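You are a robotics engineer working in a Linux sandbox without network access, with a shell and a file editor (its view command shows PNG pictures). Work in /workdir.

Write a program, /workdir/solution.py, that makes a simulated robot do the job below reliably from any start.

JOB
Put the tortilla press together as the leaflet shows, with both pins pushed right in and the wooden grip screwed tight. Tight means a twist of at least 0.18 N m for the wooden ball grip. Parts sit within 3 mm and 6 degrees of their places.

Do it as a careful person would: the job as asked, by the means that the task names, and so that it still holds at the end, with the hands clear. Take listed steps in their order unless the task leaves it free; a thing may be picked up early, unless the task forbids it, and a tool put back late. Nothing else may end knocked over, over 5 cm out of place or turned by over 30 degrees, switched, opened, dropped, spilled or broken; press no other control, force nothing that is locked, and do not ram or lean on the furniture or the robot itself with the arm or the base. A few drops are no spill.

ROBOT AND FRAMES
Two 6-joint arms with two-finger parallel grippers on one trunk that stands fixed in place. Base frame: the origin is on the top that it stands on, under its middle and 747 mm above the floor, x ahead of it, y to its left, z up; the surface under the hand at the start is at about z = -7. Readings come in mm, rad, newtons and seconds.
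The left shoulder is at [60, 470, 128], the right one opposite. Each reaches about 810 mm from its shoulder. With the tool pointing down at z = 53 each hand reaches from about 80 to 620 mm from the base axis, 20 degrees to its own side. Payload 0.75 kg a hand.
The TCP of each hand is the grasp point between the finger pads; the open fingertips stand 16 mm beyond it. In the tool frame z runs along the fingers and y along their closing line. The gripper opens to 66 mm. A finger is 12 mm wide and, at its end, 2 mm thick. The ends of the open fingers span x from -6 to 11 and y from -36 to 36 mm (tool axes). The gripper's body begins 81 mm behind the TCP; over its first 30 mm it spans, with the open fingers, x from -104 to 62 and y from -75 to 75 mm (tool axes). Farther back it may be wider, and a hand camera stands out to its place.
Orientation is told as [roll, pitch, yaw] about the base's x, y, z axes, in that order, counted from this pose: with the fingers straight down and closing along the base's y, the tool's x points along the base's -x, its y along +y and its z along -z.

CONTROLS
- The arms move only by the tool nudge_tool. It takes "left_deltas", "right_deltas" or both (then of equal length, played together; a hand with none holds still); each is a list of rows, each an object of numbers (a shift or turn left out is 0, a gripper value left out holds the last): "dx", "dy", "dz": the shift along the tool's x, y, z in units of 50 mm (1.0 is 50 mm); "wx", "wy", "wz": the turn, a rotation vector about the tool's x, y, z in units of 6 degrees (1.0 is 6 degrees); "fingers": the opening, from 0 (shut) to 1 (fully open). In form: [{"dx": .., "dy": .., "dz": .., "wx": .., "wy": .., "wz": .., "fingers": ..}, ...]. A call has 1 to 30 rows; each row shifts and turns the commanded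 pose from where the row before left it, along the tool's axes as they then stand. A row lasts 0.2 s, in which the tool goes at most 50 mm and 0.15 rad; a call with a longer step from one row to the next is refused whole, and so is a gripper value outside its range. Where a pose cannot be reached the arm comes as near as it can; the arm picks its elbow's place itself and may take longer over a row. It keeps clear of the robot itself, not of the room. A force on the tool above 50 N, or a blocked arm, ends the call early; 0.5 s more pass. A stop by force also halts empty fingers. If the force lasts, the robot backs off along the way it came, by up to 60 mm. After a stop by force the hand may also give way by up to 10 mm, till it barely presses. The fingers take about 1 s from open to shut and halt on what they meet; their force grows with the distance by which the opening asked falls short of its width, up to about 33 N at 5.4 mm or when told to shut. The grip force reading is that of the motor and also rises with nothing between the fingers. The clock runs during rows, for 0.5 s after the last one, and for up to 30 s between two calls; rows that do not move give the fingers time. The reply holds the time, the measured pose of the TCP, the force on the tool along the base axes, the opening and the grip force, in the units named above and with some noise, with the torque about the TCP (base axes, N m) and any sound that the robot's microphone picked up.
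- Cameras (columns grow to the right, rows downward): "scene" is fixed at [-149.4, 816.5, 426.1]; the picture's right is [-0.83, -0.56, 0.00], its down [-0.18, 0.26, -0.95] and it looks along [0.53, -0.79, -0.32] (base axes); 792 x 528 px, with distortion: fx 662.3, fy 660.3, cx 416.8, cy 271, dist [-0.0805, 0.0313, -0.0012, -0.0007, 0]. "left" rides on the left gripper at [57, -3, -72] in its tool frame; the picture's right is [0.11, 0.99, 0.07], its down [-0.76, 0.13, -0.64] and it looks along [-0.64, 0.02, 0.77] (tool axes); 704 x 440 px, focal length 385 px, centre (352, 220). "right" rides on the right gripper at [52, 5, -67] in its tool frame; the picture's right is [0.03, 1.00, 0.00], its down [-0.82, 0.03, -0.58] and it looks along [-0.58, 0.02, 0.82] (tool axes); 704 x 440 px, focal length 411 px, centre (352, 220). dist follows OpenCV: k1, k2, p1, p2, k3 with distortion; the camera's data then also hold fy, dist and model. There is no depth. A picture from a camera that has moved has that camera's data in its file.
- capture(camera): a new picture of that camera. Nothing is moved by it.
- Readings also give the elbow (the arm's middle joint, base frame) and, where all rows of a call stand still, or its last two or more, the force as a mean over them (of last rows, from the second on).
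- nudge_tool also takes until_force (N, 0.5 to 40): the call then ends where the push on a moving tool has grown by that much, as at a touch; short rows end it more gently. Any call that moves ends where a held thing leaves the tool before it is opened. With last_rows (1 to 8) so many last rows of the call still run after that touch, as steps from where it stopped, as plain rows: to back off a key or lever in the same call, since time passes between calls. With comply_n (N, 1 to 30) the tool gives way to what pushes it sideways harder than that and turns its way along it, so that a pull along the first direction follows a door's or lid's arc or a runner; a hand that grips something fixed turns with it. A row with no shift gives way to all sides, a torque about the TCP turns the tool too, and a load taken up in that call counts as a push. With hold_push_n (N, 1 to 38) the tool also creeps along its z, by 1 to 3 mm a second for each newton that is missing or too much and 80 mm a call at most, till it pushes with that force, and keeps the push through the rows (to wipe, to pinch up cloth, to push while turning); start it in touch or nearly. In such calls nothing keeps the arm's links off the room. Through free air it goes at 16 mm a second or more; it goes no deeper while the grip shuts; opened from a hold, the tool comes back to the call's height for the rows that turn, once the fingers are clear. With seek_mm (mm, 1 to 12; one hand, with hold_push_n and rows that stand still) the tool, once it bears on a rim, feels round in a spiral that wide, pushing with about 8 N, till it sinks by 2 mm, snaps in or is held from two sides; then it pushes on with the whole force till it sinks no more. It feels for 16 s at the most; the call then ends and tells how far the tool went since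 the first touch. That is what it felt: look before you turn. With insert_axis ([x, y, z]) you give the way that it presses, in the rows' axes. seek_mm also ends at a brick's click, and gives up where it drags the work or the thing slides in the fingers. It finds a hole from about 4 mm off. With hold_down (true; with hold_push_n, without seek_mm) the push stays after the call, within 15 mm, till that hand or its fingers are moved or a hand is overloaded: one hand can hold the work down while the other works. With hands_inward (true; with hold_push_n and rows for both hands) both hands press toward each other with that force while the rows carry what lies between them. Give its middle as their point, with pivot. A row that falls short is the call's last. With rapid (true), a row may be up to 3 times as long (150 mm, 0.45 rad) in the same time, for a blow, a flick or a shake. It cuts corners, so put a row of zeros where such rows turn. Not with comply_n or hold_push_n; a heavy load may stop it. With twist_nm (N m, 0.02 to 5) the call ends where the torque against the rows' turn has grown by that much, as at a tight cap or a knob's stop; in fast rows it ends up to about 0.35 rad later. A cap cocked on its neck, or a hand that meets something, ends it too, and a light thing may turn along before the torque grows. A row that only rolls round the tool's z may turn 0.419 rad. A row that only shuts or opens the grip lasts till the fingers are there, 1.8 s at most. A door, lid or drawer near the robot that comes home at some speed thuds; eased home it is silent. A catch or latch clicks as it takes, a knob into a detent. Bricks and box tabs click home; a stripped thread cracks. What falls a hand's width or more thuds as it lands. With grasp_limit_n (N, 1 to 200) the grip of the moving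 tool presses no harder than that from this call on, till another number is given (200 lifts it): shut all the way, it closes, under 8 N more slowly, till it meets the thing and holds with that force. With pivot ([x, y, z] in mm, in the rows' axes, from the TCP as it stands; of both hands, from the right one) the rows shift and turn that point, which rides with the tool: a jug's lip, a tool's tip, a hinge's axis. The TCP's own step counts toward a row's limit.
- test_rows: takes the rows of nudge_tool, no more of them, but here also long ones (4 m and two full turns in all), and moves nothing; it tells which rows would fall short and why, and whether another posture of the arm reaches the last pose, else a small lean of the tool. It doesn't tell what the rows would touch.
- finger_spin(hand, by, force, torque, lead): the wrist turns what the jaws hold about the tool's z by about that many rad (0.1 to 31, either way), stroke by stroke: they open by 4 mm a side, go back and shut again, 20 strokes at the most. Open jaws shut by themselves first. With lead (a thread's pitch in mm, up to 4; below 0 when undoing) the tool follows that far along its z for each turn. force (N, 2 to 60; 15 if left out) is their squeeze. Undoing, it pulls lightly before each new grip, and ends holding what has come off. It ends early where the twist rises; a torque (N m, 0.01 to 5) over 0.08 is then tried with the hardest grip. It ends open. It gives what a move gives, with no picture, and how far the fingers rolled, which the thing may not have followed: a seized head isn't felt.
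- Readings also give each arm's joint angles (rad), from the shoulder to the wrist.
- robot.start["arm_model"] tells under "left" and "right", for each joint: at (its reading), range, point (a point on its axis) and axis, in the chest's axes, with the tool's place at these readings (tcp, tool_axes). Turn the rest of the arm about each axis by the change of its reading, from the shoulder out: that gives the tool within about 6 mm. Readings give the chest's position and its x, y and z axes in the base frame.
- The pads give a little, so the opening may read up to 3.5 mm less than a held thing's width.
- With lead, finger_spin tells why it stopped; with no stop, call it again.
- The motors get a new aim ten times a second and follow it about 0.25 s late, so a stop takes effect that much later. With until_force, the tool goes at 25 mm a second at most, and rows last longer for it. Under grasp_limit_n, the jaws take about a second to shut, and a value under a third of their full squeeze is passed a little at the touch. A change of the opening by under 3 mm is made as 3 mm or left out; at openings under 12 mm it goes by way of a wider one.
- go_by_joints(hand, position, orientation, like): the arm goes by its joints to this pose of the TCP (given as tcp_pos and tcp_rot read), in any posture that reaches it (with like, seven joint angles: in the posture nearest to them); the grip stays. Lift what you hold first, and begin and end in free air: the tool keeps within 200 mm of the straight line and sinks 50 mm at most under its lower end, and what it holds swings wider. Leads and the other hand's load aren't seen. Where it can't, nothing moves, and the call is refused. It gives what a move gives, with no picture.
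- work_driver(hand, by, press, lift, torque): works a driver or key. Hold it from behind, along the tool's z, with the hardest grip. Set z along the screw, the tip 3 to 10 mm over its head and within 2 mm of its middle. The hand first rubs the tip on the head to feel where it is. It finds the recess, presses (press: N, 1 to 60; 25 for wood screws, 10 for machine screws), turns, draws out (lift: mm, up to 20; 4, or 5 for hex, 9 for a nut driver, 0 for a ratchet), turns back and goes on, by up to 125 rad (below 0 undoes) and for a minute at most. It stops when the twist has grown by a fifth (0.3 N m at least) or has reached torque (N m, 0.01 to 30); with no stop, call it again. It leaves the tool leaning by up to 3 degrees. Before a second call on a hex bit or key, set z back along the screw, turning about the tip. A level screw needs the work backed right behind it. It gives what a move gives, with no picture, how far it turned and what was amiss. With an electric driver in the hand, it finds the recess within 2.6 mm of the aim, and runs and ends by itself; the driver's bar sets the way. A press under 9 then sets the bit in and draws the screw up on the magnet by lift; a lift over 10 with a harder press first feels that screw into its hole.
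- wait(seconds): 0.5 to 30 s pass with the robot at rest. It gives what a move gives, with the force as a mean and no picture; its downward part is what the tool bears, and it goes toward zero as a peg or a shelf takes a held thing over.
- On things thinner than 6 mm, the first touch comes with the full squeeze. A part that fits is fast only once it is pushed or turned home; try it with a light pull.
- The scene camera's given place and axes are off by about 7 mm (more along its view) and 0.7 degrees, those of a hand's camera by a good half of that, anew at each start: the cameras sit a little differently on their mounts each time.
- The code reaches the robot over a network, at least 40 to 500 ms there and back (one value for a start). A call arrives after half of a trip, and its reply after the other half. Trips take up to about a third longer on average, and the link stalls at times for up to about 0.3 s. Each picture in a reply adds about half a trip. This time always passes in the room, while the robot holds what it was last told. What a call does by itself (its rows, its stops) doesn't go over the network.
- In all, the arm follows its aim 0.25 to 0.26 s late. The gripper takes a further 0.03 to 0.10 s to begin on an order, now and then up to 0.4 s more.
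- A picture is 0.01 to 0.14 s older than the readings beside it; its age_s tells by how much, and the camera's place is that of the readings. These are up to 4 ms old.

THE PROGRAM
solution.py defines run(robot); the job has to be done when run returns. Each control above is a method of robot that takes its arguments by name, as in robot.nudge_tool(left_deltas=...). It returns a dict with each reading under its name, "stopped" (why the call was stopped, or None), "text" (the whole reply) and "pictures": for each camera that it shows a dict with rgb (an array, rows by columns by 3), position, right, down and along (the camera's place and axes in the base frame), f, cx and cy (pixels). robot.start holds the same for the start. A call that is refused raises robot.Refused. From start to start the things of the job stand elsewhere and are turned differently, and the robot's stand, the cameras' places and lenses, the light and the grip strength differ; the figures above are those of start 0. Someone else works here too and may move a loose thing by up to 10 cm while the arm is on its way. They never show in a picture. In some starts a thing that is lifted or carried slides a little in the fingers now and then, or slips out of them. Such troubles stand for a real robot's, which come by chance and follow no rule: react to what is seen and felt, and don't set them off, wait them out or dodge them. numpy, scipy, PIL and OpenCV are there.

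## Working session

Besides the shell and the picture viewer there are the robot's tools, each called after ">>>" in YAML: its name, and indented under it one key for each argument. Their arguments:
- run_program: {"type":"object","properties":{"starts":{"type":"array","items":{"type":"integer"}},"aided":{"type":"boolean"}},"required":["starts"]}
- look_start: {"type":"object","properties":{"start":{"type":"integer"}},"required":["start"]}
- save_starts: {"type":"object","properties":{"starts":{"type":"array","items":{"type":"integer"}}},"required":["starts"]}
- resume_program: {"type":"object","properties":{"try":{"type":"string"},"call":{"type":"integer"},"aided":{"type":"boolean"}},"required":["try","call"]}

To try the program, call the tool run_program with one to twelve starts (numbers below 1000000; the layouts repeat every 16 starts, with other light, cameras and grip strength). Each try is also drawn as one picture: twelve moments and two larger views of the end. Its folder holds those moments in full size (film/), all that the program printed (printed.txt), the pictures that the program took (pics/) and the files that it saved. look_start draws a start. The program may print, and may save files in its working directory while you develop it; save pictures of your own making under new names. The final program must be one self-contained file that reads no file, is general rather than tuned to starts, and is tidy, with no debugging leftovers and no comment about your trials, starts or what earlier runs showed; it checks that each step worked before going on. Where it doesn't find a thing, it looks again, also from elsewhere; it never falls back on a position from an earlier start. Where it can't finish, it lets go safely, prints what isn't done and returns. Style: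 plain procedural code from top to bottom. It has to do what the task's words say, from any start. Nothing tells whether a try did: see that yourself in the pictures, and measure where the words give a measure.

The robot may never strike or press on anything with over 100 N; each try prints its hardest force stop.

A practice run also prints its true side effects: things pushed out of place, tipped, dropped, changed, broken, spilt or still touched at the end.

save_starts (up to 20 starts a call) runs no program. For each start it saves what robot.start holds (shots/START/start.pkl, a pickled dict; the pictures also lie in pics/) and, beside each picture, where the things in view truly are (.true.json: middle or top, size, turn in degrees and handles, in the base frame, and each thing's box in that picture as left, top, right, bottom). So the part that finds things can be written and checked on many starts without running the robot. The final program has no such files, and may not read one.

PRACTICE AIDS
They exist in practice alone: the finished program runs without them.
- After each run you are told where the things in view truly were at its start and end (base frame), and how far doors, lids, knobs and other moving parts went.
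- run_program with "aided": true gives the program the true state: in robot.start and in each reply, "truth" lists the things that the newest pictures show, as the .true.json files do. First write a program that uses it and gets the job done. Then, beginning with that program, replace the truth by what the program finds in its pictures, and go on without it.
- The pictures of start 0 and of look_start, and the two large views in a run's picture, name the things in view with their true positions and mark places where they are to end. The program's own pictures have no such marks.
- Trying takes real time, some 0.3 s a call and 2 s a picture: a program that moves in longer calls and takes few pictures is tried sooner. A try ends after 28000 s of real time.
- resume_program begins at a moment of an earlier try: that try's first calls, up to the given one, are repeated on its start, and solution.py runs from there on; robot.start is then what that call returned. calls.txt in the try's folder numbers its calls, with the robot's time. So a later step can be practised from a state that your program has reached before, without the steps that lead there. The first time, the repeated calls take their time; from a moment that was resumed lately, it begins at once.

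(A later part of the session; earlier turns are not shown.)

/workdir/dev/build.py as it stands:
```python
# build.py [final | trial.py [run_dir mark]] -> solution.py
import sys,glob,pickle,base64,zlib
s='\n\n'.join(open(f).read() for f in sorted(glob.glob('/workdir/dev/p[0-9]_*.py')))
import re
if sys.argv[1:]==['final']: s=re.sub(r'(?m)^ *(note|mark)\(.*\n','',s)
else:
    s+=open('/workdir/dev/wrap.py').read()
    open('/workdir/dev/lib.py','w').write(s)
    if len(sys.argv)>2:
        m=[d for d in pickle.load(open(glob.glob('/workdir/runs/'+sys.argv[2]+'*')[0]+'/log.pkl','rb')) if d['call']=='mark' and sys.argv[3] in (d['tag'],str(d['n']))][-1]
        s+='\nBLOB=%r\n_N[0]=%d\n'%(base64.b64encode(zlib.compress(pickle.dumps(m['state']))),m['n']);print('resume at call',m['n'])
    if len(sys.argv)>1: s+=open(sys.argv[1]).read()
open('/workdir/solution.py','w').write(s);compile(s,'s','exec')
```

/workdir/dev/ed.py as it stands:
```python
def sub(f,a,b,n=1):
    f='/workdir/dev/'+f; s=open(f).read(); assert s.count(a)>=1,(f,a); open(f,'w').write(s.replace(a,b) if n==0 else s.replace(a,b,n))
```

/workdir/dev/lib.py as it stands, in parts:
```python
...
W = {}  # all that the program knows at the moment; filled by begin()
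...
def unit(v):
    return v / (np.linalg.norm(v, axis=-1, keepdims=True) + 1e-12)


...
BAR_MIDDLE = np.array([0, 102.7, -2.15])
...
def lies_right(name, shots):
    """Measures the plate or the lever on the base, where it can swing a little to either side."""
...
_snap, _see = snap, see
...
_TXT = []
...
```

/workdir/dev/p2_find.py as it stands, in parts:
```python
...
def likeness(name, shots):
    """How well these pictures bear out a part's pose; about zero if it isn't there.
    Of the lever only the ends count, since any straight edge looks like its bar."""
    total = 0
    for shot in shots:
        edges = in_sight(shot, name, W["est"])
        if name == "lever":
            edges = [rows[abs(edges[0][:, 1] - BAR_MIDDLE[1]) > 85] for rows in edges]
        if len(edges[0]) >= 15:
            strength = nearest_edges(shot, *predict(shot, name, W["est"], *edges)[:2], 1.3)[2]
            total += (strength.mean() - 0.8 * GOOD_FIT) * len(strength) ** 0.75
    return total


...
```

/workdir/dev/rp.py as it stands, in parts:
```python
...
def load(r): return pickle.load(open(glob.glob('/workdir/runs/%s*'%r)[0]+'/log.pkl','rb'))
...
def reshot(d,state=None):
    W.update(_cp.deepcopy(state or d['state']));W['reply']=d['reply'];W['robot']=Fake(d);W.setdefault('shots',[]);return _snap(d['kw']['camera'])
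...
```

```bash
cd /workdir/dev; cat p8_grip.py p9_run.py wrap.py; cat o_lev.py; cat o_lie.py
```

```text
# ---------------------------------------------------------------- the grip

STROKE_END = 2.3  # how far the wrist rolls to either side
TIGHT = 0.18  # N m


def lower_on_stud():
    hand, top = hand_of("grip"), size() * (STUD_TOP[2] - BOSS_TOP)
    roll = joints_for(hand, tool_for("grip", seat("grip")))[5]
    bring("grip", pose((top + 12) * Z, roll * Z))
    for _ in range(6):
        move("grip", raised(seat("grip"), top + 6), 5)
        settle("grip", raised(seat("grip"), top + 4), ZERO, (1.5, 1.5, 2), 6)
        watch("grip", both=True)
        settle("grip", raised(seat("grip"), top + 2), ZERO, (0.7, 0.7, 1.5))
        for height in (top - 2, top - 5, top - 8):
            settle("grip", raised(seat("grip"), height), ZERO, (0.8, 0.8, 1.2), 2)
        seen = watch("grip", 0.8, 0.04, True)
        note('on stud', miss("grip"), where("grip")[:2, 2] / DEG, W["est"]["grip"][:3, 3])
        if seen and engaged("grip", 3):
            return
    raise Setback("the grip doesn't go on the stud")


def roll_wrist(hand, by, step=0.4, **options):
    count = max(1, int(np.ceil(abs(by) / step)))
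    W["aim"][hand] = W["aim"][hand] + by * np.r_[ZERO, Z]
    return nudge(hand, [{"wz": float(by / count / (6 * DEG))}] * count, **options)


def twist(hand):
    """The greatest torque against the wrist as it rolls on a little."""
    torque = 0
    for _ in range(6):
        roll_wrist(hand, 0.02)
        torque = max(torque, -where(hand)[:3, 2] @ W["reply"][hand + "_ft_torque"])
        if torque > 2.3 * TIGHT:
            break
    return torque


def tighten(hand, idle):
    """Squeezes harder by steps until the twist is well over the mark. The pads slip before the
    thread can come to harm."""
    for squeeze in (17, 24, 200, 200):
        fingers(hand, 0, grasp_limit_n=squeeze)
        torque = twist(hand) - idle
        note('twist', squeeze, round(torque, 2), round(idle, 2))
        if torque > 1.6 * TIGHT or (squeeze > 17 and torque < 0.3 * TIGHT):
            break
    return torque


def grip_on_stud(hand):
    """Measures how far down the grip has come, with the fingers open round it."""
    loosen("grip", (0.4, 0.4, 1.5), 0.02)
    loosen("lever", 0.3, (0.003, 0, 0.015))
    loosen("base", (1, 1, 0), 0.01 * Z)
    for eye in (OTHER[hand], hand):
        shot = snap(eye)
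        if [see(shot, part) for part in ("base", "lever", "grip")][-1]:
            return engaged("grip")
    return False


def screw_tight():
    """Turns the grip down stroke by stroke, with a light squeeze, and then tightens it."""
    hand, idle, torque = hand_of("grip"), None, 0
    fingers(hand, 0, grasp_limit_n=12)
    del W["held"][hand]
    attach("grip", "lever")
    for _ in range(14):
        free = roll_wrist(hand, STROKE_END - W["joints"][hand][5], 0.2, twist_nm=0.1)
        if idle is not None and (not free or miss("grip")[2] < 0.5):
            torque = tighten(hand, idle)
        fingers(hand, 52)
        roll_wrist(hand, -STROKE_END - 0.4 - W["joints"][hand][5])
        if not grip_on_stud(hand):
            break
        note('stroke', free, miss("grip"), base_state() / [1, 1, DEG])
        if torque > 1.25 * TIGHT and miss("grip")[2] < 1.8:
            let_go(hand)
            return
        if idle is None:
            roll_wrist(hand, 0.05)
            idle = twist(hand)
        settle(hand, where("grip") @ pose(30 * size() * Z), ZERO, (1, 1, 2), 6)
        fingers(hand, 0, grasp_limit_n=12)
    raise Setback("the grip doesn't screw tight")


def screw_grip():
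    take("grip")
    if not engaged("grip"):
        lower_on_stud()
    mark('on stud')
    screw_tight()
# ---------------------------------------------------------------- the job

def set_aside(name):
    """Lays a held part back where it came from, or else on a free spot of the board nearby."""
    hand, posts, origin, plans = hand_of(name), obstacles()[::3], W["taken from"], []
    edges, places = size() * SHAPES[name]["edges"][::8, :3], [origin]
    for x, y, yaw, rest in product(range(200, 441, 40), range(0, 481, 40), range(4), RESTS[name]):
        T = resting(name, (x, y * SIDE[hand]), yaw * np.pi / 2, *rest[:2])
        places.append(raised(T, ground() - apply(T, edges)[:, 2].min()))
    for T in places:
        points, tool = apply(T, edges), tool_for(name, T)
        beyond = (abs(apply(inv(W["board"]), points)[:, :2]) + 15 - W["board size"]).max()
        plans.append((max(0, 25 - gap_to(posts * [1, 1, 0], points * [1, 1, 0], 0)) + 0.5 * max(0, beyond)
                      + 10 * strain(hand, tool, 45, posts) + 300 * max(0, 0.8 + tool[2, 2])
                      + 0.02 * length(T[:2, 3] - origin[:2, 3]), T))
    goal = min(plans, key=itemgetter(0))[1]
    travel(name, raised(goal, 16))
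    for height in (11, 6, 1):
        settle(name, raised(goal, height), size() * MIDDLE[name], 2, 2)


def clear_hands():
    """Eases both arms, puts down what they still hold, and takes them away from the work."""
    for hand, (name, width) in list(W["held"].items()):
        if opening(hand) < 0.45 * width or engaged(name):
            let_go(hand)
    for hand in sorted(HANDS, key=lambda hand: hand in W["held"]):
        ease(hand)
        if hand in W["held"]:
            set_aside(W["held"][hand][0])
        elif opening(hand) > 8:
            fingers(hand, opening(hand) + 8)
        if where(hand)[2, 3] < ground() + 130:
            let_go(hand)
        park(hand)


def next_step():
    """Does the first step that is still to do. True when none is left and the pins are still in."""
    name = next((name for name in STEPS if name not in W["fitted"]), None)
    if name is None:
        line_up()
        for pin in PINS:
            check_pin(pin)
        return True
    if name == "grip":
        inspect_press(worker(name))
    locate(name, taker(name))
    if make_room(name):
        locate(name, taker(name))
    if name in EYE:
        lay(name)
    elif name in PINS:
        set_pin(name)
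    else:
        screw_grip()
    W["fitted"].add(name)
    mark(name)
    return False


def run(robot):
    begin(robot)
    done = False
    for attempt in range(ATTEMPTS + 2):
        try:
            if attempt:
                clear_hands()
            if attempt >= ATTEMPTS:
                break
            if "board" not in W:
                survey()
            elif not done:
                inspect_press(HANDS[attempt % 2])
            mark('base known')
            while not done:
                done = next_step()
            for hand in HANDS:
                park(hand)
            print("The tortilla press is put together.")
            return
        except (Setback, robot.Refused) as trouble:
            print(f"Setback: {trouble}.")
            mark('setback')
    undone = ["fitting the " + name for name in STEPS if name not in W["fitted"]]
    print("Not done: " + ", ".join(undone + ["lining up and checking the parts"]) + ".")


# ================================================================ development wrapper
import pickle as _pk, copy as _cp, traceback as _tb, time as _tm, base64 as _b64, zlib as _zl
np.set_printoptions(precision=1, suppress=True, linewidth=200)
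_LOG = []
_N = [0]
def _state():
    return _cp.deepcopy({k: v for k, v in W.items() if k not in ("robot", "reply", "shots")})
class _Spy:
    def __init__(s, r): s.r = r; s.start = r.start; s.Refused = r.Refused; s.truth = r.start.get("truth")
    def __getattr__(s, name):
        def call(**kw):
            r = getattr(s.r, name)(**kw); _N[0] += 1
            d = {k: v for k, v in r.items() if k != "pictures"}
            d.update(call=name, kw=kw, n=_N[0])
            if r.get("truth"): s.truth = r["truth"]
            if name == "capture":
                p = dict(r["pictures"][kw["camera"]]); p["rgb"] = cv2.imencode(".jpg", p["rgb"], [cv2.IMWRITE_JPEG_QUALITY, 98, cv2.IMWRITE_JPEG_SAMPLING_FACTOR, cv2.IMWRITE_JPEG_SAMPLING_FACTOR_444])[1]
                d.update(picture=p, state=_state(), reply={k: v for k, v in W["reply"].items() if k != "pictures"}, fits=[])
            else:
                ex = [l for l in r["text"].split("\n") if not l.startswith(("left_", "right_", "chest", "t:")) and "allow a turn" not in l and "mean" not in l and not l.startswith("stops so far")]
                if ex: note("!", " | ".join(ex)[:300])
            _LOG.append(d); return r
        return call
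_snap, _see = snap, see
def snap(hand):
    s = _snap(hand); s["log"] = _LOG[-1]; return s
def see(shot, name, *a, **k):
    if __import__("sys")._getframe(1).f_code.co_name == "try_pose": return _see(shot, name, *a, **k)
    before = _state(); res = []; global fit; f0 = fit
    def f1(*a, **k): res.append(f0(*a, **k)); return res[-1]
    fit = f1
    try: ok = _see(shot, name, *a, **k)
    finally: fit = f0
    shot["log"]["fits"].append(dict(name=name, q=res[-1][0], ok=ok, before=before, est=_cp.deepcopy(res[-1][1]), parent=dict(W["parent"])))
    if not ok: note("not seen", shot["log"]["n"], name, res[-1][0])
    return ok
_TXT = []
def note(*a): _TXT.append("[%d] " % _N[0] + " ".join(("%.2f" % x if isinstance(x, float) else str(x)) for x in a))
def mark(tag):
    _LOG.append(dict(call="mark", tag=tag, n=_N[0], state=_state())); note("==", tag, "t=%.0f" % W["reply"]["t"])
def restore(robot, blob):
    W.update(_pk.loads(_zl.decompress(_b64.b64decode(blob)))); W["robot"] = robot; W["reply"] = robot.start; W["shots"] = []
_TN = {"base": "tortilla press base", "plate": "press top plate", "lever": "press lever", "grip": "wooden ball grip", "first pin": "hinge pin", "second pin": "hinge pin"}
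_TC = {"base": (0, 0, 31.2), "plate": (0, 13.5, 12.3), "lever": (0, 102.7, 3.7), "grip": (0, 0, 17.8), "first pin": (22.4, 0, 0), "second pin": (22.4, 0, 0)}
def truth(name):
    c = [t for t in (W["robot"].truth or []) if t["name"] == _TN[name]]
    if name in W["est"]: c.sort(key=lambda t: length(t["centre"] - spot(name, _TC[name])))
    return c[0] if c else None
def cheat(name):
    c = [t for t in W["robot"].start["truth"] if t["name"] == _TN[name]]
    if not c: return
    t = c[-1 if name == "second pin" else 0]
    T = pose(t["centre"], (t["yaw"] + (180 if name in PINS else 0)) * DEG * Z) @ turn((np.pi if name == "grip" and t["tilt"] > 90 else 0) * X) @ pose(-np.array(_TC[name]) * size())
    flat = name in ("base", "plate")
    assume(name, T, (8, 8, 5), (0.002, 0.002, 0.05) if flat else (0.05, 0.1, 0.05))
def tell(*names):
    for n in names:
        t = truth(n); T = where(n)
        print("   ", n, "est", spot(n, _TC[n]), "yaw %.1f" % (heading(T[:3, 0]) / DEG), "true", t and (t["centre"], t["yaw"], t["tilt"]))
_run = globals().get("run")
def run(robot):
    spy = _Spy(robot); t0 = _tm.process_time()
    _LOG.append(dict(call="start", n=0, start={k: (v if k != "pictures" else {c: {a: b for a, b in p.items() if a != "rgb"} for c, p in v.items()}) for k, v in robot.start.items()}))
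    try: (globals().get("trial") or _run)(spy)
    except Exception: print(_tb.format_exc()[-1500:])
    finally:
        mark("end"); note("cpu %.0f s" % (_tm.process_time() - t0)); open("notes.txt", "w").write("\n".join(_TXT) + "\n"); _pk.dump(_LOG, open("log.pkl", "wb"))
import os;os.environ["OMP_NUM_THREADS"]=os.environ["OPENBLAS_NUM_THREADS"]="1"
from rp import *
cv2.setNumThreads(1); lib.see=_see
def res(shots,close,t):
    ok=search('lever',shots,close)
    if not ok: return 'none'
    return 'err %.0f yaw %.0f up %.1f L %.0f'%(length(spot('lever',_TC['lever'])-t['centre']),wrap(heading(where('lever')[:3,1])-np.pi/2-t['yaw']*DEG)/DEG,where('lever')[2,2],likeness('lever',shots))
for run in sorted(sum([glob.glob('/workdir/runs/%s*'%a) for a in sys.argv[1:]],[])):
    if not os.path.exists(run+'/log.pkl'): continue
    L=pickle.load(open(run+'/log.pkl','rb')); caps=[d for d in L if d['call']=='capture']; m=[d for d in L if d['call']=='mark'][0]
    def tr(n): return ([t for d in [L[0]['start']]+[c for c in caps if c['n']<=n] for t in d.get('truth') or [] if 'lever' in t['name']])[-1]
    ds=[d for d in caps if d['kw']['camera']=='right'][:3+(run[-12:].split('/')[-1]>='042')]
    shots=[reshot(d,{**m['state'],'joints':d['state']['joints']}) for d in ds]; W['est'].pop('lever',None)
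    out=['wide '+res(shots,False,tr(ds[-1]['n']))+' T%d'%tr(ds[-1]['n'])['tilt']]
    for line in open(run+'/notes.txt'):
        if 'located lever' in line:
            n=int(line[1:line.index(']')]); shots=[reshot(d) for d in [d for d in caps if d['n']<=n][-4:]]
            far=length(middle('lever')-tr(n)['centre'])>130
            out.append('%d%s '%(n,' FAR'*far)+res(shots,True,tr(n)))
            if len(out)>1 and int(run.split('start')[1])%16!=12: break
    print(run.split('start')[1],' | '.join(out),flush=True)
from rp import *
import time
def side(t,b): a=b['yaw']*DEG; d=np.subtract(t['centre'],b['centre']); return d[0]*np.cos(a)+d[1]*np.sin(a)
for run in sorted(sum([glob.glob('/workdir/runs/%s*'%a) for a in sys.argv[1:]],[])):
    if not os.path.exists(run+'/log.pkl'): continue
    L=pickle.load(open(run+'/log.pkl','rb')); caps=[d for d in L if d['call']=='capture']
    for line in open(run+'/notes.txt'):
        w=line.split()
        if w[1]!='lies': continue
        n=int(w[0][1:-1]); name=w[2]; ds=[d for d in caps if d['n']<=n][-2:]
        fs=[f for f in ds[0]['fits'] if f['name']==name]
        if not fs: continue
        st=fs[-1]['before']; shots=[reshot(d,{**st,'joints':d['state']['joints']}) for d in ds]
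        T={t['name']:t for d in ds for t in d.get('truth') or []}
        if _TN[name] not in T: continue
        t0=time.time(); ok=lies_right(name,shots); tr=side(T[_TN[name]],T[_TN['base']])
        print(run[-2:],n,name,ok,'err %.1f'%(apply(W['est'][name],_TC[name])[0]-tr),'%.1fs'%(time.time()-t0),'| new',' '.join(lib._TXT[-1].split()[3:]),'| old',' '.join(w[3:]),flush=True)
```

```bash
cd /workdir/dev; timeout 550 python3 o_lie.py 044_start96 044_start97 044_start98 044_start100 044_start108 2>&1 | grep lever | cut -c1-200
```

```text
(no output)
```

```bash
cd /workdir/dev; ls ../runs | tail -14; timeout 250 python3 o_lie.py 044_start96 2>&1 | tail; grep lies ../runs/044_start96/notes.txt
```

```text
042_start94
042_start95
043_start86
044_start100
044_start101
044_start102
044_start103
044_start104
044_start105
044_start107
044_start108
044_start96
044_start97
044_start98
[76] lies plate 35 [ 0.5 -0.3  0.8] [0.2 0.4 1. ]
[136] lies plate 51 [0.8 0.7 0.1] [0.  0.4 0.6]
[248] lies lever 18 [-0.4  0.7  0.2] [0.  1.2 0.3]
[266] lies lever 36 [-0.5  0.1  0.1] [-0.2  0.6  0.5]
[266] lies plate 54 [-0.3  0.1  0.6] [-0.  -0.2  0.8]
[332] lies lever 21 [-1.4 -2.1  0.5] [-0.1 -1.1  0.1]
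[332] lies plate 35 [-0.6  0.   0.1] [-0.   0.4  0.9]
[379] lies lever 39 [-0.4 -0.4 -0. ] [-0.  -0.5  4.8]
[379] lies plate 59 [1.1 0.2 0.8] [ 0.1 -0.   0.6]
[500] lies lever 40 [-0.2 -0.2  0.1] [ 0.2 -1.5  3.8]
[500] lies plate 60 [1.5 0.3 1. ] [ 0.2 -0.   0.4]
[522] lies lever 35 [0.5 0.2 0.2] [0.3 0.1 0.1]
[522] lies plate 54 [0.8 0.2 0.5] [-0.1 -0.1  0.9]
[542] lies lever 31 [-0.7 -0.2  0.1] [ 0.3  0.4 -0.9]
[542] lies plate 48 [0.7 0.2 0.8] [ 0.  -0.2  0.3]
```

```bash
cd /workdir/dev; cat rp.py | head -40; cat > o_lie2.py <<'E'
import os;os.environ["OMP_NUM_THREADS"]=os.environ["OPENBLAS_NUM_THREADS"]="1"
from rp import *
cv2.setNumThreads(1); lib.see=_see
for run in sorted(sum([glob.glob('/workdir/runs/%s*'%a) for a in sys.argv[1:]],[])):
    L=pickle.load(open(run+'/log.pkl','rb')); caps=[d for d in L if d['call']=='capture']; out=[]
    for line in open(run+'/notes.txt'):
        w=line.split()
        if w[1:3]!=['lies','lever']: continue
        n=int(w[0][1:-1]); ds=[d for d in caps if d['n']<=n][-2:]
        fs=[f for f in ds[-1]['fits'] if f['name']=='base']
        if not fs: continue
        shots=[reshot(d,{**fs[-1]['before'],'joints':d['state']['joints']}) for d in ds]
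        _see(shots[-1],'base'); ok=lies_right('lever',shots)
        out.append('%d:%s>%s%s'%(n,w[3],lib._TXT[-1].split()[3],'' if ok else '!'))
    print(run.split('start')[1],' '.join(out),flush=True)
E
(timeout 550 python3 o_lie2.py 044_start9 044_start108 044_start107 > /tmp/a.txt 2>&1 & timeout 550 python3 o_lie2.py 044_start10[0-5] > /tmp/b.txt 2>&1; wait); cat /tmp/a.txt /tmp/b.txt
```

```text
import os;os.environ["OMP_NUM_THREADS"]=os.environ["OPENBLAS_NUM_THREADS"]="1"
import sys,glob,pickle;sys.path.insert(0,'/workdir/dev')
import lib
from lib import *
from lib import _snap,_see,_cp,_TC,_TN
def load(r): return pickle.load(open(glob.glob('/workdir/runs/%s*'%r)[0]+'/log.pkl','rb'))
class Fake:
    def __init__(s,d): s.d=d
    def capture(s,camera): return {'pictures':{camera:{**s.d['picture'],'rgb':cv2.imdecode(s.d['picture']['rgb'],1)}}}
def reshot(d,state=None):
    W.update(_cp.deepcopy(state or d['state']));W['reply']=d['reply'];W['robot']=Fake(d);W.setdefault('shots',[]);return _snap(d['kw']['camera'])
def overlay(shot,fits,z=1):
    im=cv2.resize(((shot['rgb'][:,:,::-1]/255.)**.6*255).astype(np.uint8),None,fx=z,fy=z,interpolation=cv2.INTER_CUBIC);P=[]
    for name,est,ok in fits:
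        e=in_sight(shot,name,est)
        if len(e[0]):
            P=predict(shot,name,est,*e)[0]
            for u in P: cv2.circle(im,tuple((((u+.5)*z-.5)*8).round().astype(int).tolist()),8,((255,255,0) if name!='base' else (0,255,255)) if ok else (255,0,255),-1,cv2.LINE_AA,3)
    return np.ascontiguousarray(im[::-1,::-1]),((np.array([703,439])-np.median(P,0))*z if len(P) else np.array([352,220])*z)
def sheet(ims,cols,out='/tmp/m.png'):
    while len(ims)%cols: ims.append(ims[0]*0)
    cv2.imwrite(out,np.vstack([np.hstack(ims[i:i+cols]) for i in range(0,len(ims),cols)]))
def label(im,t): cv2.putText(im,t,(3,14),0,.45,(0,0,0),3);cv2.putText(im,t,(3,14),0,.45,(255,255,255),1);return im
if __name__=='__main__':
    # rp.py zoom run:a-b run:n ...   zoom<=1 whole picture; >1 crop round the last fitted part
    z=float(sys.argv[1]);ims=[]
    for a in sys.argv[2:]:
        r,ns=a.split(':');L=load(r)
        for n in ns.split(','):
          n,_,xy=n.partition('@');lo,hi=int(n.split('-')[0]),int(n.split('-')[-1])
          for d in L:
            if d['call']=='capture' and lo<=d['n']<=hi:
                s=reshot(d)
                if d['fits']: W['parent']=d['fits'][-1]['parent']
                im,c=overlay(s,[(f['name'],f['est'],f['ok']) for f in d['fits']],max(z,1))
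                if xy: c=np.array(list(map(float,xy.split('x'))))*z
                im=cv2.resize(im,None,fx=z,fy=z,interpolation=cv2.INTER_AREA) if z<=1 else cv2.getRectSubPix(im,(400,340),tuple(map(float,c)))
                ims.append(label(im,'%s:%d %s '%(r,d['n'],s['hand'][0])+' '.join('%s %.2f'%(f['name'][:3],f['q']) for f in d['fits'])))
    sheet(ims,min(len(ims),max(1,1450//ims[0].shape[1])))
__all__=[k for k in globals() if not k.startswith('__')]
107 404:15>5 471:22>4 572:31>11
108 566:20>9 655:24>7 771:18>2 791:17>3
96 248:18>7 266:36>13 332:21>5 379:39>14 500:40>12 522:35>11 542:31>10
97 283:19>6 344:24>8 408:21>3 497:23>6 522:24>7
98 249:16>8 385:28>10 467:21>5 575:33>10 599:33>10
100 285:16>6 352:13>3 472:18>3 496:19>5
101 245:21>9 339:25>5 491:30>9 511:27>10
102 320:19>6 411:20>4 521:25>6 542:25>6 564:22>6
103 238:14>4 300:31>10 349:21>6 475:33>10! 496:33>10 518:30>9 531:30>10 558:30>10
104 350:22>10 441:23>6 532:27>7 555:26>8 579:26>9 594:24>9 622:30>9
105 450:25>9 515:26>9 629:23>5 643:20>7 675:25>6
```

```bash
cd /workdir/dev; python3 - <<'E'
from ed import sub
sub('p2_find.py','''    Of the lever only the ends count, since any straight edge looks like its bar."""''','''    Of the loose lever only the ends count, since any straight edge looks like its bar."""''')
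sub('p2_find.py','''        if name == "lever":
            edges = [rows[abs(edges[0][:, 1] - BAR_MIDDLE[1]) > 85] for rows in edges]''','''        if name == "lever" and not W["parent"][name]:
            edges = [rows[abs(unit(edges[1])[:, 1]) < 0.95] for rows in edges]''')
E
python3 build.py; (timeout 570 python3 o_lev.py 044_start9 044_start108 044_start107 > /tmp/a.txt 2>&1 & timeout 570 python3 o_lev.py 044_start10[0-5] > /tmp/b.txt 2>&1; wait); cat /tmp/a.txt /tmp/b.txt
```

```text
107 wide err 6 yaw -1 up 1.0 L 15 T0 | 85 err 9 yaw -0 up 1.0 L 27
108 wide err 333 yaw 1 up 1.0 L 3 T0 | 40 FAR none | 48 FAR none | 64 FAR none | 72 FAR none | 80 FAR none | 88 FAR none | 110 FAR err 389 yaw 0 up 1.0 L 1 | 118 FAR err 401 yaw 2 up 1.0 L 8 | 216 FAR none | 224 FAR err 344 yaw 2 up 1.0 L 7 | 240 FAR err 7 yaw -0 up 1.0 L 6 | 249 err 5 yaw 0 up 1.0 L 9 | 450 err 4 yaw -90 up -0.0 L 11 | 504 err 4 yaw -90 up -0.0 L 9
96 wide err 14 yaw -1 up 1.0 L 25 T0 | 89 err 10 yaw 0 up 1.0 L 23
97 wide err 7 yaw 1 up 1.0 L 11 T0 | 83 err 8 yaw 1 up 1.0 L 20
98 wide err 4 yaw 0 up 1.0 L 17 T4 | 84 err 4 yaw 0 up 1.0 L 20
100 wide err 7 yaw 0 up 1.0 L 7 T0 | 78 err 5 yaw 0 up 1.0 L 17
101 wide err 10 yaw -0 up 1.0 L 29 T0 | 94 err 5 yaw 0 up 1.0 L 21
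102 wide err 6 yaw -1 up 1.0 L 8 T0 | 79 err 2 yaw -0 up 1.0 L 18
103 wide err 8 yaw -0 up 1.0 L 16 T3 | 89 err 2 yaw 0 up 1.0 L 22
104 wide err 4 yaw 2 up 1.0 L 14 T0 | 79 err 5 yaw 1 up 1.0 L 20
105 wide err 4 yaw -0 up 1.0 L 20 T0 | 40 err 4 yaw -0 up 1.0 L 31
```

```bash
cd /workdir/dev; python3 - <<'E'
from ed import sub
sub('p2_find.py','''abs(unit(edges[1])[:, 1]) < 0.95''','''abs(edges[0][:, 1] - BAR_MIDDLE[1]) > 85''')
E
python3 build.py; grep -n -A12 'def likeness' p2_find.py; df -h /workdir | tail -1
```

```text
128:def likeness(name, shots):
129-    """How well these pictures bear out a part's pose; about zero if it isn't there.
130-    Of the loose lever only the ends count, since any straight edge looks like its bar."""
131-    total = 0
132-    for shot in shots:
133-        edges = in_sight(shot, name, W["est"])
134-        if name == "lever" and not W["parent"][name]:
135-            edges = [rows[abs(edges[0][:, 1] - BAR_MIDDLE[1]) > 85] for rows in edges]
136-        if len(edges[0]) >= 15:
137-            strength = nearest_edges(shot, *predict(shot, name, W["est"], *edges)[:2], 1.3)[2]
138-            total += (strength.mean() - 0.8 * GOOD_FIT) * len(strength) ** 0.75
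139-    return total
140-
/dev/vda        252G   13G   70G  15% /
```

>>> run_program:
  starts: [106,109,110,111,112,113,114,115,116,124,140,156]
  aided: true

```text
start 106: the program ran to its end; ended at 920 s after 571 calls; force stops 0; side effects: none; picture: runs/045_start106/film.png
truly, at the start (base frame, mm): tortilla press base middle [338.0, 78.0, 42.0], turned -89.0 degrees; press top plate middle [343.0, 280.0, 23.0], turned -152.0 degrees; hinge pin middle [337.0, -265.0, 19.0], turned 96.0 degrees; press lever middle [358.0, -130.0, 27.0], turned -99.0 degrees; hinge pin middle [396.0, -253.0, 19.0], turned 85.0 degrees; wooden ball grip middle [443.0, 403.0, 28.0], turned -9.0 degrees; green drying board middle [345.0, 62.0, 12.0], turned -93.0 degrees; tortilla press leaflet middle [612.0, 60.0, 132.0], turned -92.0 degrees
truly, at the end (base frame, mm): tortilla press base middle [321.0, 52.0, 42.0], turned -85.0 degrees; press top plate middle [336.0, 52.0, 43.0], turned -85.0 degrees; hinge pin middle [221.0, 33.0, 66.0], turned -85.0 degrees; press lever middle [327.0, 53.0, 69.0], turned -85.0 degrees; wooden ball grip middle [430.0, 63.0, 90.0], turned 6.0 degrees; green drying board middle [346.0, 63.0, 12.0], turned -93.0 degrees
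The tortilla press is put together.

start 109: the program ran to its end; ended at 972 s after 551 calls; force stops 0; side effects: none; picture: runs/045_start109/film.png
truly, at the start (base frame, mm): tortilla press base middle [325.0, 74.0, 34.0], turned -82.0 degrees; press top plate middle [335.0, 297.0, 15.0], turned -128.0 degrees; hinge pin middle [324.0, -259.0, 12.0], turned 20.0 degrees; press lever middle [344.0, -106.0, 22.0], turned 85.0 degrees; hinge pin middle [412.0, -283.0, 12.0], turned 66.0 degrees; wooden ball grip middle [393.0, 427.0, 21.0], turned 179.0 degrees; green drying board middle [338.0, 58.0, 6.0], turned -91.0 degrees; tortilla press leaflet middle [609.0, 56.0, 126.0], turned -90.0 degrees
truly, at the end (base frame, mm): tortilla press base middle [280.0, 49.0, 34.0], turned -102.0 degrees; press top plate middle [293.0, 46.0, 35.0], turned -102.0 degrees; hinge pin middle [184.0, 59.0, 57.0], turned -102.0 degrees; press lever middle [286.0, 49.0, 60.0], turned -101.0 degrees; hinge pin middle [372.0, 20.0, 32.0], turned -103.0 degrees; wooden ball grip middle [382.0, 31.0, 79.0], turned 179.0 degrees; green drying board middle [339.0, 59.0, 6.0], turned -91.0 degrees
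The tortilla press is put together.

start 110: the program ran to its end; ended at 1336 s after 869 calls; force stops 0; side effects: none; picture: runs/045_start110/film.png
truly, at the start (base frame, mm): tortilla press base middle [316.0, -7.0, 34.0], turned -104.0 degrees; press top plate middle [406.0, 203.0, 14.0], turned 43.0 degrees; hinge pin middle [298.0, -248.0, 10.0], turned 18.0 degrees; press lever middle [348.0, -127.0, 21.0], turned -97.0 degrees; hinge pin middle [372.0, -312.0, 10.0], turned 133.0 degrees; wooden ball grip middle [462.0, 505.0, 10.0], turned -123.0 degrees; green drying board middle [335.0, 38.0, 4.0], turned -95.0 degrees; tortilla press leaflet middle [605.0, 40.0, 124.0], turned -97.0 degrees
truly, at the end (base frame, mm): tortilla press base middle [292.0, -5.0, 34.0], turned -112.0 degrees; press top plate middle [305.0, -11.0, 35.0], turned -112.0 degrees; hinge pin middle [383.0, -52.0, 31.0], turned -112.0 degrees; press lever middle [297.0, -6.0, 61.0], turned -111.0 degrees; hinge pin middle [193.0, 23.0, 57.0], turned -111.0 degrees; wooden ball grip middle [394.0, -44.0, 82.0], turned -154.0 degrees; green drying board middle [336.0, 39.0, 4.0], turned -95.0 degrees
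Setback: the plate and the lever don't stay in line.
Setback: the second pin isn't right in.
The tortilla press is put together.

start 111: the program ran to its end; ended at 1273 s after 698 calls; force stops 0; side effects: none; picture: runs/045_start111/film.png
truly, at the start (base frame, mm): tortilla press base middle [248.0, -79.0, 34.0], turned -61.0 degrees; press top plate middle [242.0, 160.0, 15.0], turned 116.0 degrees; hinge pin middle [335.0, -366.0, 12.0], turned -136.0 degrees; press lever middle [289.0, -224.0, 20.0], turned -90.0 degrees; hinge pin middle [420.0, -307.0, 12.0], turned -25.0 degrees; wooden ball grip middle [281.0, 283.0, 21.0], turned -65.0 degrees; green drying board middle [272.0, -77.0, 6.0], turned -80.0 degrees; tortilla press leaflet middle [539.0, -40.0, 127.0], turned -79.0 degrees
truly, at the end (base frame, mm): tortilla press base middle [209.0, 10.0, 34.0], turned -109.0 degrees; press top plate middle [221.0, 5.0, 34.0], turned -110.0 degrees; hinge pin middle [117.0, 32.0, 55.0], turned -108.0 degrees; press lever middle [214.0, 9.0, 58.0], turned -110.0 degrees; hinge pin middle [294.0, -30.0, 31.0], turned -110.0 degrees; wooden ball grip middle [303.0, -23.0, 77.0], turned -148.0 degrees; green drying board middle [273.0, -77.0, 6.0], turned -80.0 degrees; tortilla press leaflet middle [539.0, -40.0, 127.0], turned -79.0 degrees
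Setback: the plate has slipped from the fingers.
Setback: the fingers have missed the plate.
The tortilla press is put together.

start 112: the program ran to its end; ended at 1018 s after 668 calls; force stops 0; side effects: none; picture: runs/045_start112/film.png
truly, at the start (base frame, mm): tortilla press base middle [298.0, -46.0, 34.0], turned -80.0 degrees; press top plate middle [251.0, 152.0, 15.0], turned 121.0 degrees; hinge pin middle [330.0, -316.0, 17.0], turned -80.0 degrees; press lever middle [335.0, -199.0, 22.0], turned 102.0 degrees; hinge pin middle [422.0, -388.0, 11.0], turned -157.0 degrees; wooden ball grip middle [351.0, 331.0, 20.0], turned -158.0 degrees
truly, at the end (base frame, mm): tortilla press base middle [249.0, -9.0, 34.0], turned -92.0 degrees; press top plate middle [262.0, -8.0, 34.0], turned -93.0 degrees; hinge pin middle [152.0, -15.0, 56.0], turned -92.0 degrees; press lever middle [254.0, -9.0, 59.0], turned -93.0 degrees; hinge pin middle [345.0, -23.0, 31.0], turned -93.0 degrees; wooden ball grip middle [352.0, -13.0, 79.0], turned -60.0 degrees; green drying board middle [310.0, -36.0, 5.0], turned -80.0 degrees; tortilla press leaflet middle [567.0, 38.0, 125.0], turned -80.0 degrees
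Setback: the first pin isn't right in.
The tortilla press is put together.

start 113: the program ran to its end; ended at 899 s after 574 calls; force stops 0; side effects: none; picture: runs/045_start113/film.png
truly, at the start (base frame, mm): tortilla press base middle [342.0, 61.0, 35.0], turned -89.0 degrees; press top plate middle [329.0, 295.0, 16.0], turned -134.0 degrees; hinge pin middle [370.0, -180.0, 12.0], turned -102.0 degrees; press lever middle [360.0, -86.0, 22.0], turned -88.0 degrees; hinge pin middle [476.0, -208.0, 12.0], turned -14.0 degrees; wooden ball grip middle [470.0, 315.0, 21.0], turned 127.0 degrees; green drying board middle [352.0, 77.0, 6.0], turned -88.0 degrees; tortilla press leaflet middle [622.0, 91.0, 126.0], turned -88.0 degrees
truly, at the end (base frame, mm): tortilla press base middle [311.0, 74.0, 35.0], turned -96.0 degrees; press top plate middle [325.0, 73.0, 35.0], turned -97.0 degrees; hinge pin middle [407.0, 54.0, 32.0], turned -96.0 degrees; press lever middle [317.0, 74.0, 60.0], turned -96.0 degrees; hinge pin middle [213.0, 74.0, 57.0], turned -95.0 degrees; wooden ball grip middle [415.0, 64.0, 80.0], turned -45.0 degrees; green drying board middle [353.0, 84.0, 6.0], turned -88.0 degrees; tortilla press leaflet middle [622.0, 91.0, 126.0], turned -88.0 degrees
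Setback: the first pin is no longer where it was.
The tortilla press is put together.

start 114: the program ran to its end; ended at 732 s after 409 calls; force stops 0; side effects: none; picture: runs/045_start114/film.png
truly, at the start (base frame, mm): tortilla press base middle [255.0, 41.0, 40.0], turned -100.0 degrees; press top plate middle [318.0, 270.0, 21.0], turned 157.0 degrees; hinge pin middle [173.0, -305.0, 17.0], turned 46.0 degrees; press lever middle [256.0, -132.0, 26.0], turned -62.0 degrees; hinge pin middle [313.0, -302.0, 17.0], turned -2.0 degrees; wooden ball grip middle [414.0, 377.0, 26.0], turned -169.0 degrees
truly, at the end (base frame, mm): tortilla press base middle [249.0, 62.0, 40.0], turned -108.0 degrees; press top plate middle [262.0, 58.0, 41.0], turned -107.0 degrees; hinge pin middle [152.0, 82.0, 63.0], turned -107.0 degrees; press lever middle [254.0, 60.0, 66.0], turned -107.0 degrees; hinge pin middle [340.0, 22.0, 37.0], turned -108.0 degrees; wooden ball grip middle [350.0, 30.0, 86.0], turned 149.0 degrees; green drying board middle [264.0, 46.0, 11.0], turned -101.0 degrees
The tortilla press is put together.

start 115: the program ran to its end; ended at 940 s after 607 calls; force stops 0; side effects: none; picture: runs/045_start115/film.png
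truly, at the start (base frame, mm): tortilla press base middle [298.0, 19.0, 40.0], turned -122.0 degrees; press top plate middle [347.0, 230.0, 20.0], turned -166.0 degrees; hinge pin middle [232.0, -181.0, 16.0], turned 133.0 degrees; press lever middle [280.0, -108.0, 25.0], turned -123.0 degrees; hinge pin middle [334.0, -259.0, 17.0], turned -49.0 degrees; wooden ball grip middle [472.0, 235.0, 26.0], turned 23.0 degrees; green drying board middle [305.0, 46.0, 10.0], turned -103.0 degrees; tortilla press leaflet middle [579.0, -2.0, 130.0], turned -106.0 degrees
truly, at the end (base frame, mm): tortilla press base middle [274.0, 35.0, 40.0], turned -96.0 degrees; press top plate middle [288.0, 34.0, 41.0], turned -96.0 degrees; hinge pin middle [375.0, 13.0, 38.0], turned -97.0 degrees; press lever middle [280.0, 35.0, 68.0], turned -96.0 degrees; hinge pin middle [170.0, 36.0, 64.0], turned -96.0 degrees; wooden ball grip middle [384.0, 24.0, 89.0], turned -133.0 degrees; green drying board middle [306.0, 47.0, 10.0], turned -102.0 degrees
Setback: the second pin isn't right in.
The tortilla press is put together.

start 116: the simulator could not run this start; take another

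start 124: the program ran to its end; ended at 1099 s after 612 calls; force stops 0; side effects: none; picture: runs/045_start124/film.png
truly, at the start (base frame, mm): tortilla press base middle [275.0, -2.0, 39.0], turned 5.0 degrees; press top plate middle [355.0, 244.0, 19.0], turned -6.0 degrees; hinge pin middle [288.0, -336.0, 15.0], turned -176.0 degrees; press lever middle [412.0, -130.0, 19.0], turned -8.0 degrees; hinge pin middle [343.0, -273.0, 16.0], turned 23.0 degrees; wooden ball grip middle [293.0, 379.0, 25.0], turned -1.0 degrees
truly, at the end (base frame, mm): tortilla press base middle [251.0, 55.0, 39.0], turned -110.0 degrees; press top plate middle [264.0, 50.0, 40.0], turned -110.0 degrees; hinge pin middle [153.0, 79.0, 62.0], turned -110.0 degrees; press lever middle [257.0, 53.0, 65.0], turned -110.0 degrees; hinge pin middle [342.0, 10.0, 36.0], turned -111.0 degrees; wooden ball grip middle [353.0, 18.0, 86.0], turned 113.0 degrees; green drying board middle [283.0, 34.0, 9.0], turned -97.0 degrees
Setback: the second pin is no longer where it was.
Setback: the first pin isn't right in.
The tortilla press is put together.

start 140: the program ran to its end; ended at 1235 s after 628 calls; force stops 0; side effects: none; picture: runs/045_start140/film.png
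truly, at the start (base frame, mm): tortilla press base middle [275.0, -2.0, 39.0], turned 5.0 degrees; press top plate middle [355.0, 244.0, 19.0], turned -6.0 degrees; hinge pin middle [288.0, -338.0, 16.0], turned -176.0 degrees; press lever middle [412.0, -130.0, 19.0], turned -8.0 degrees; hinge pin middle [342.0, -271.0, 15.0], turned 23.0 degrees; wooden ball grip middle [293.0, 379.0, 25.0], turned -1.0 degrees
truly, at the end (base frame, mm): tortilla press base middle [248.0, 57.0, 39.0], turned -112.0 degrees; press top plate middle [261.0, 51.0, 40.0], turned -112.0 degrees; hinge pin middle [337.0, 8.0, 36.0], turned -111.0 degrees; press lever middle [254.0, 55.0, 66.0], turned -112.0 degrees; wooden ball grip middle [348.0, 16.0, 86.0], turned 130.0 degrees; green drying board middle [282.0, 35.0, 9.0], turned -97.0 degrees
Setback: the plate doesn't lie in its place.
The tortilla press is put together.

start 156: the program ran to its end; ended at 1591 s after 929 calls; force stops 0; side effects: none; picture: runs/045_start156/film.png
truly, at the start (base frame, mm): tortilla press base middle [275.0, -2.0, 39.0], turned 5.0 degrees; press top plate middle [355.0, 244.0, 19.0], turned -6.0 degrees; hinge pin middle [288.0, -336.0, 15.0], turned -176.0 degrees; press lever middle [412.0, -130.0, 19.0], turned -8.0 degrees; hinge pin middle [342.0, -271.0, 15.0], turned 23.0 degrees; wooden ball grip middle [293.0, 379.0, 25.0], turned -1.0 degrees
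truly, at the end (base frame, mm): tortilla press base middle [244.0, 65.0, 39.0], turned -96.0 degrees; press top plate middle [258.0, 63.0, 40.0], turned -96.0 degrees; hinge pin middle [142.0, 64.0, 62.0], turned -95.0 degrees; press lever middle [249.0, 65.0, 65.0], turned -96.0 degrees; hinge pin middle [343.0, 44.0, 36.0], turned -96.0 degrees; wooden ball grip middle [351.0, 54.0, 86.0], turned 122.0 degrees; green drying board middle [285.0, 34.0, 9.0], turned -96.0 degrees
Setback: the plate doesn't go between its ears.
Setback: the plate is no longer where it was.
Setback: the plate doesn't go between its ears.
The tortilla press is put together.
```

```bash
cd /workdir/dev; cat nt.sh; grep -n -E 'in line|lies|==|checked' ../runs/045_start110/notes.txt | tail -62 | cut -c1-130
```

```text
# nt.sh run [from to]
awk -v a=${2:-0} -v b=${3:-99999} '{n=substr($1,2)+0} n>=a && n<=b' /workdir/runs/$1*/notes.txt | sed 's/  */ /g;s/\[ /[/g' | cut -c1-130
122:[609] lies lever 25 [ 0.1 -0.   0. ] [ 0.1 -1.7 -5. ]
123:[609] lies plate 28 [0.7 0.7 0.9] [ 0.1 -0.2  0.6]
124:[609] in line lever 14.31 0.67
127:[631] lies lever 24 [-0.8  0.4 -0.2] [ 0.1 -1.  -0.6]
128:[631] lies plate 36 [0.8 0.7 0.4] [ 0.1 -0.   0.5]
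129:[631] in line lever 0.83 0.20
130:[631] in line plate 1.99 0.26
133:[655] lies lever 23 [ 0.1  0.3 -0.3] [ 0.1 -0.2 -0.2]
134:[655] lies plate 35 [0.9 0.7 0.5] [ 0.1 -0.   0.5]
135:[655] in line lever 0.68 -0.05
136:[655] in line plate 1.95 0.34
139:[679] lies lever 23 [ 0.3  0.4 -0.4] [ 0.1 -0.  -0. ]
140:[679] lies plate 35 [0.9 0.6 0.4] [ 0.  -0.   0.4]
141:[679] in line lever 0.31 -0.23
142:[679] in line plate 1.73 0.38
145:[697] lies lever 23 [ 0.5  0.2 -0.4] [ 0.1 -0.3 -0.1]
146:[697] lies plate 34 [0.8 0.7 0.3] [-0.  -0.   0.4]
147:[697] in line lever 0.78 -0.11
148:[697] in line plate 1.77 0.38
151:[721] lies lever 23 [ 0.1  0.3 -0.6] [ 0.2 -0.3 -0.4]
152:[721] lies plate 34 [0.9 0.7 0.4] [ 0.1 -0.1  0.4]
153:[721] in line lever 1.12 -0.15
154:[721] in line plate 1.73 0.25
156:[739] == setback t=1128
158:[750] lies lever 22 [ 0.3  0.1 -0.6] [ 0.2 -0.  -0.3]
159:[750] lies plate 35 [1.1 0.7 0.4] [ 0.1 -0.1  0.2]
160:[750] == base known t=1149
162:[754] lies lever 22 [ 0.3  0.2 -0.9] [ 0.3 -0.2 -0.4]
163:[754] lies plate 33 [1.1 0.7 0.4] [0.1 0.1 0.3]
164:[754] in line lever 1.37 -0.04
165:[754] in line plate 1.73 0.21
168:[774] lies lever 23 [ 0.   0.2 -1. ] [ 0.3 -0.4 -0.6]
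169:[774] lies plate 31 [0.9 0.7 0.4] [0.1 0.1 0.4]
170:[774] in line lever 1.75 -0.21
171:[774] in line plate 1.82 0.23
174:[795] lies lever 23 [ 0.3  0.3 -0.4] [ 0.  -0.2  0.1]
175:[795] lies plate 34 [0.8 0.7 0.3] [-0.  -0.1  0.4]
176:[795] in line lever 0.04 -0.30
177:[795] in line plate 1.63 0.36
178:[795] in line lever 0.04 -0.30
179:[797] checked first pin [-0.4  0.   0.4]
180:[799] checked second pin [-1.9 -0.3  0.1]
181:[801] checked second pin [-2.1 -0.3  0.3]
182:[801] == setback t=1232
184:[810] lies lever 18 [ 0.1  0.2 -0.4] [ 0.1 -1.6  0.2]
185:[810] lies plate 27 [-0.1  0.2  1. ] [0.2 0.4 0.7]
186:[810] == base known t=1247
189:[826] == second pin held t=1274
192:[836] checked second pin [-0.4 -0.   0.3]
193:[836] == second pin t=1284
195:[840] lies lever 23 [-1.   0.3 -0.3] [ 0.2 -0.4 -0.5]
196:[840] lies plate 35 [1.  0.6 0.7] [0.1 0.1 0.3]
197:[840] in line lever 0.42 0.25
198:[840] in line plate 1.75 0.42
201:[864] lies lever 22 [-0.4  0.5 -0.2] [ 0.  -0.3  0.1]
202:[864] lies plate 34 [1.1 0.8 0.5] [-0. -0. -0.]
203:[864] in line lever -0.77 -0.13
204:[864] in line plate 1.08 0.55
205:[864] in line lever -0.77 -0.13
206:[866] checked first pin [-0.5  0.   0.4]
207:[868] checked second pin [-0.5 -0.2  0.1]
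208:[869] == end t=1336
```

```bash
cd /workdir/dev; sh nt.sh 045_start156 0 420 | cut -c1-150 | head -70
```

```text
[22] located base True [3.4 -4.6 1.6] [0. -0. 1.] [0.4, 0.41]
[27] located base True [-6.2 5.7 1.2] [0. 0. 1.] [0.33, 0.41]
[27] == base known t=58
[31] located plate True [5.8 -2.6 1.8] [0. 0. 1.] [0.54, 0.51]
[40] located lever True [2.7 4.9 -1.2] [0. 0. 1.] [0.33, 0.34, 0.39, 0.37]
[40] slide [283.5 -3. 4.6] ('right', -98, 7, array([301. , -3.4]), 22)
[43] steady left [232.5 330. 21.4] -5.14
[51] pressing [0.8 2.6 1.5] [0.4 -0.5 17.3]
[60] closed on base 1.50 [0.5 -0.4 1. ]
[78] located base True [1. -0.2 -0.1] [0. -0. 1.] [0.36, 0.4]
[84] located base True [-0.4 -0.5 0.1] [0. -0. 1.] [0.35, 0.36]
[84] slid [305.9 -4.9 21.9]
[88] located plate True [-0.1 -0.2 -0. ] [0. 0. 1.] [0.56, 0.49]
[97] closed on plate 0.50 [-0.5 -0.6 0.8]
[99] == plate held t=184
[102] ! stopped in row 24 (right hand): the arm was blocked (hand on the other arm); the commanded pose is now the measured one
[106] ! the left wrist leant on something, up to 16 N | stopped in row 9 (right hand): the arm was blocked (hand on the other arm)
[108] not seen 107 base 0.00
[109] ! left hand out of reach, approached as far as the arm can: row 2 (row 2: the arm would meet the other arm; short by 4.0 mm 
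[126] not seen 125 base 0.00
[126] between [32.9 20.8 28. ]
[127] ! left hand out of reach, approached as far as the arm can: row 2 (row 2: the arm would meet the other arm; short by 4.0 mm 
[128] ! left hand out of reach, approached as far as the arm can: row 1 (row 1: the arm would meet the other arm; short by 5.0 mm 
[144] not seen 143 base 0.00
[144] between [31.6 17.9 29.2]
[145] ! left hand out of reach, approached as far as the arm can: row 2 (row 2: the arm would meet the other arm; short by 5.0 mm 
[162] not seen 161 base 0.00
[162] between [31.3 18.2 30.6]
[163] ! left hand out of reach, approached as far as the arm can: row 2 (row 2: the arm would meet the other arm; short by 6.0 mm 
[174] ! left hand out of reach, approached as far as the arm can: row 12 (row 12: the arm would meet the other arm; short by 3.0 m
[180] not seen 179 base 0.00
[180] between [31. 18.3 30.4]
[181] ! left hand out of reach, approached as far as the arm can: row 2 (row 2: the arm would meet the other arm; short by 6.0 mm 
[191] ! left hand out of reach, approached as far as the arm can: row 8 (row 8: the arm would meet the other arm; short by 3.0 mm 
[198] not seen 197 base 0.00
[198] between [31.1 18. 31.2]
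[199] ! left hand out of reach, approached as far as the arm can: row 2 (row 2: the arm would meet the other arm; short by 5.0 mm 
[216] not seen 215 base 0.00
[216] between [31.6 18. 31.3]
[216] == setback t=524
[217] ! right hand out of reach, approached as far as the arm can: row 1 (row 1: the arm would meet the other arm; short by 6.0 mm
[219] ! right hand out of reach, approached as far as the arm can: row 1 (row 1: the arm would meet the other arm; short by 4.0 mm
[233] located base True [-0.7 0.3 -0. ] [0. 0. 1.] [0.36, 0.39]
[233] == base known t=556
[239] located plate True [-1.8 -0.8 -2.9] [0. 0. 1.] [0.55, 0.48]
[241] not seen 241 plate 0.08
[241] == setback t=574
[251] located base True [-0.3 -0. 0. ] [0. 0. 1.] [0.34, 0.35]
[251] == base known t=592
[255] located plate True [-80.4 -1.2 -0.4] [0. 0. 1.] [0.51, 0.45]
[259] located plate True [-0.7 -0.1 -0.1] [0. 0. 1.] [0.57, 0.49]
[268] closed on plate 0.70 [-0.2 1.1 0.7]
[270] == plate held t=624
[273] ! stopped in row 24 (right hand): the arm was blocked (hand on the other arm); the commanded pose is now the measured one
[275] not seen 275 base 0.18
[276] ! stopped in row 6 (right hand): the arm was blocked (hand on the other arm); the commanded pose is now the measured one
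[287] between [1.6 -0.4 22.3]
[305] between [1.7 2. 22.3]
[323] between [1.6 2.5 21.3]
[324] ! left hand out of reach, approached as far as the arm can: row 1 (row 1: the arm would meet the other arm; short by 4.0 mm 
[341] between [2.3 1.1 19.4]
[342] ! left hand out of reach, approached as far as the arm can: row 1 (row 1: the arm would meet the other arm; short by 4.0 mm 
[351] not seen 351 base 0.18
[351] between [0.7 0.6 21.8]
[369] not seen 369 base 0.17
[369] between [-1.3 -1.5 22.8]
[369] == setback t=737
[387] located base True [0. -0.4 -0. ] [0. 0. 1.] [0.35, 0.4]
[387] == base known t=773
[393] located plate True [-0.5 -0.1 -2.6] [0. 0. 1.] [0.57, 0.51]
```

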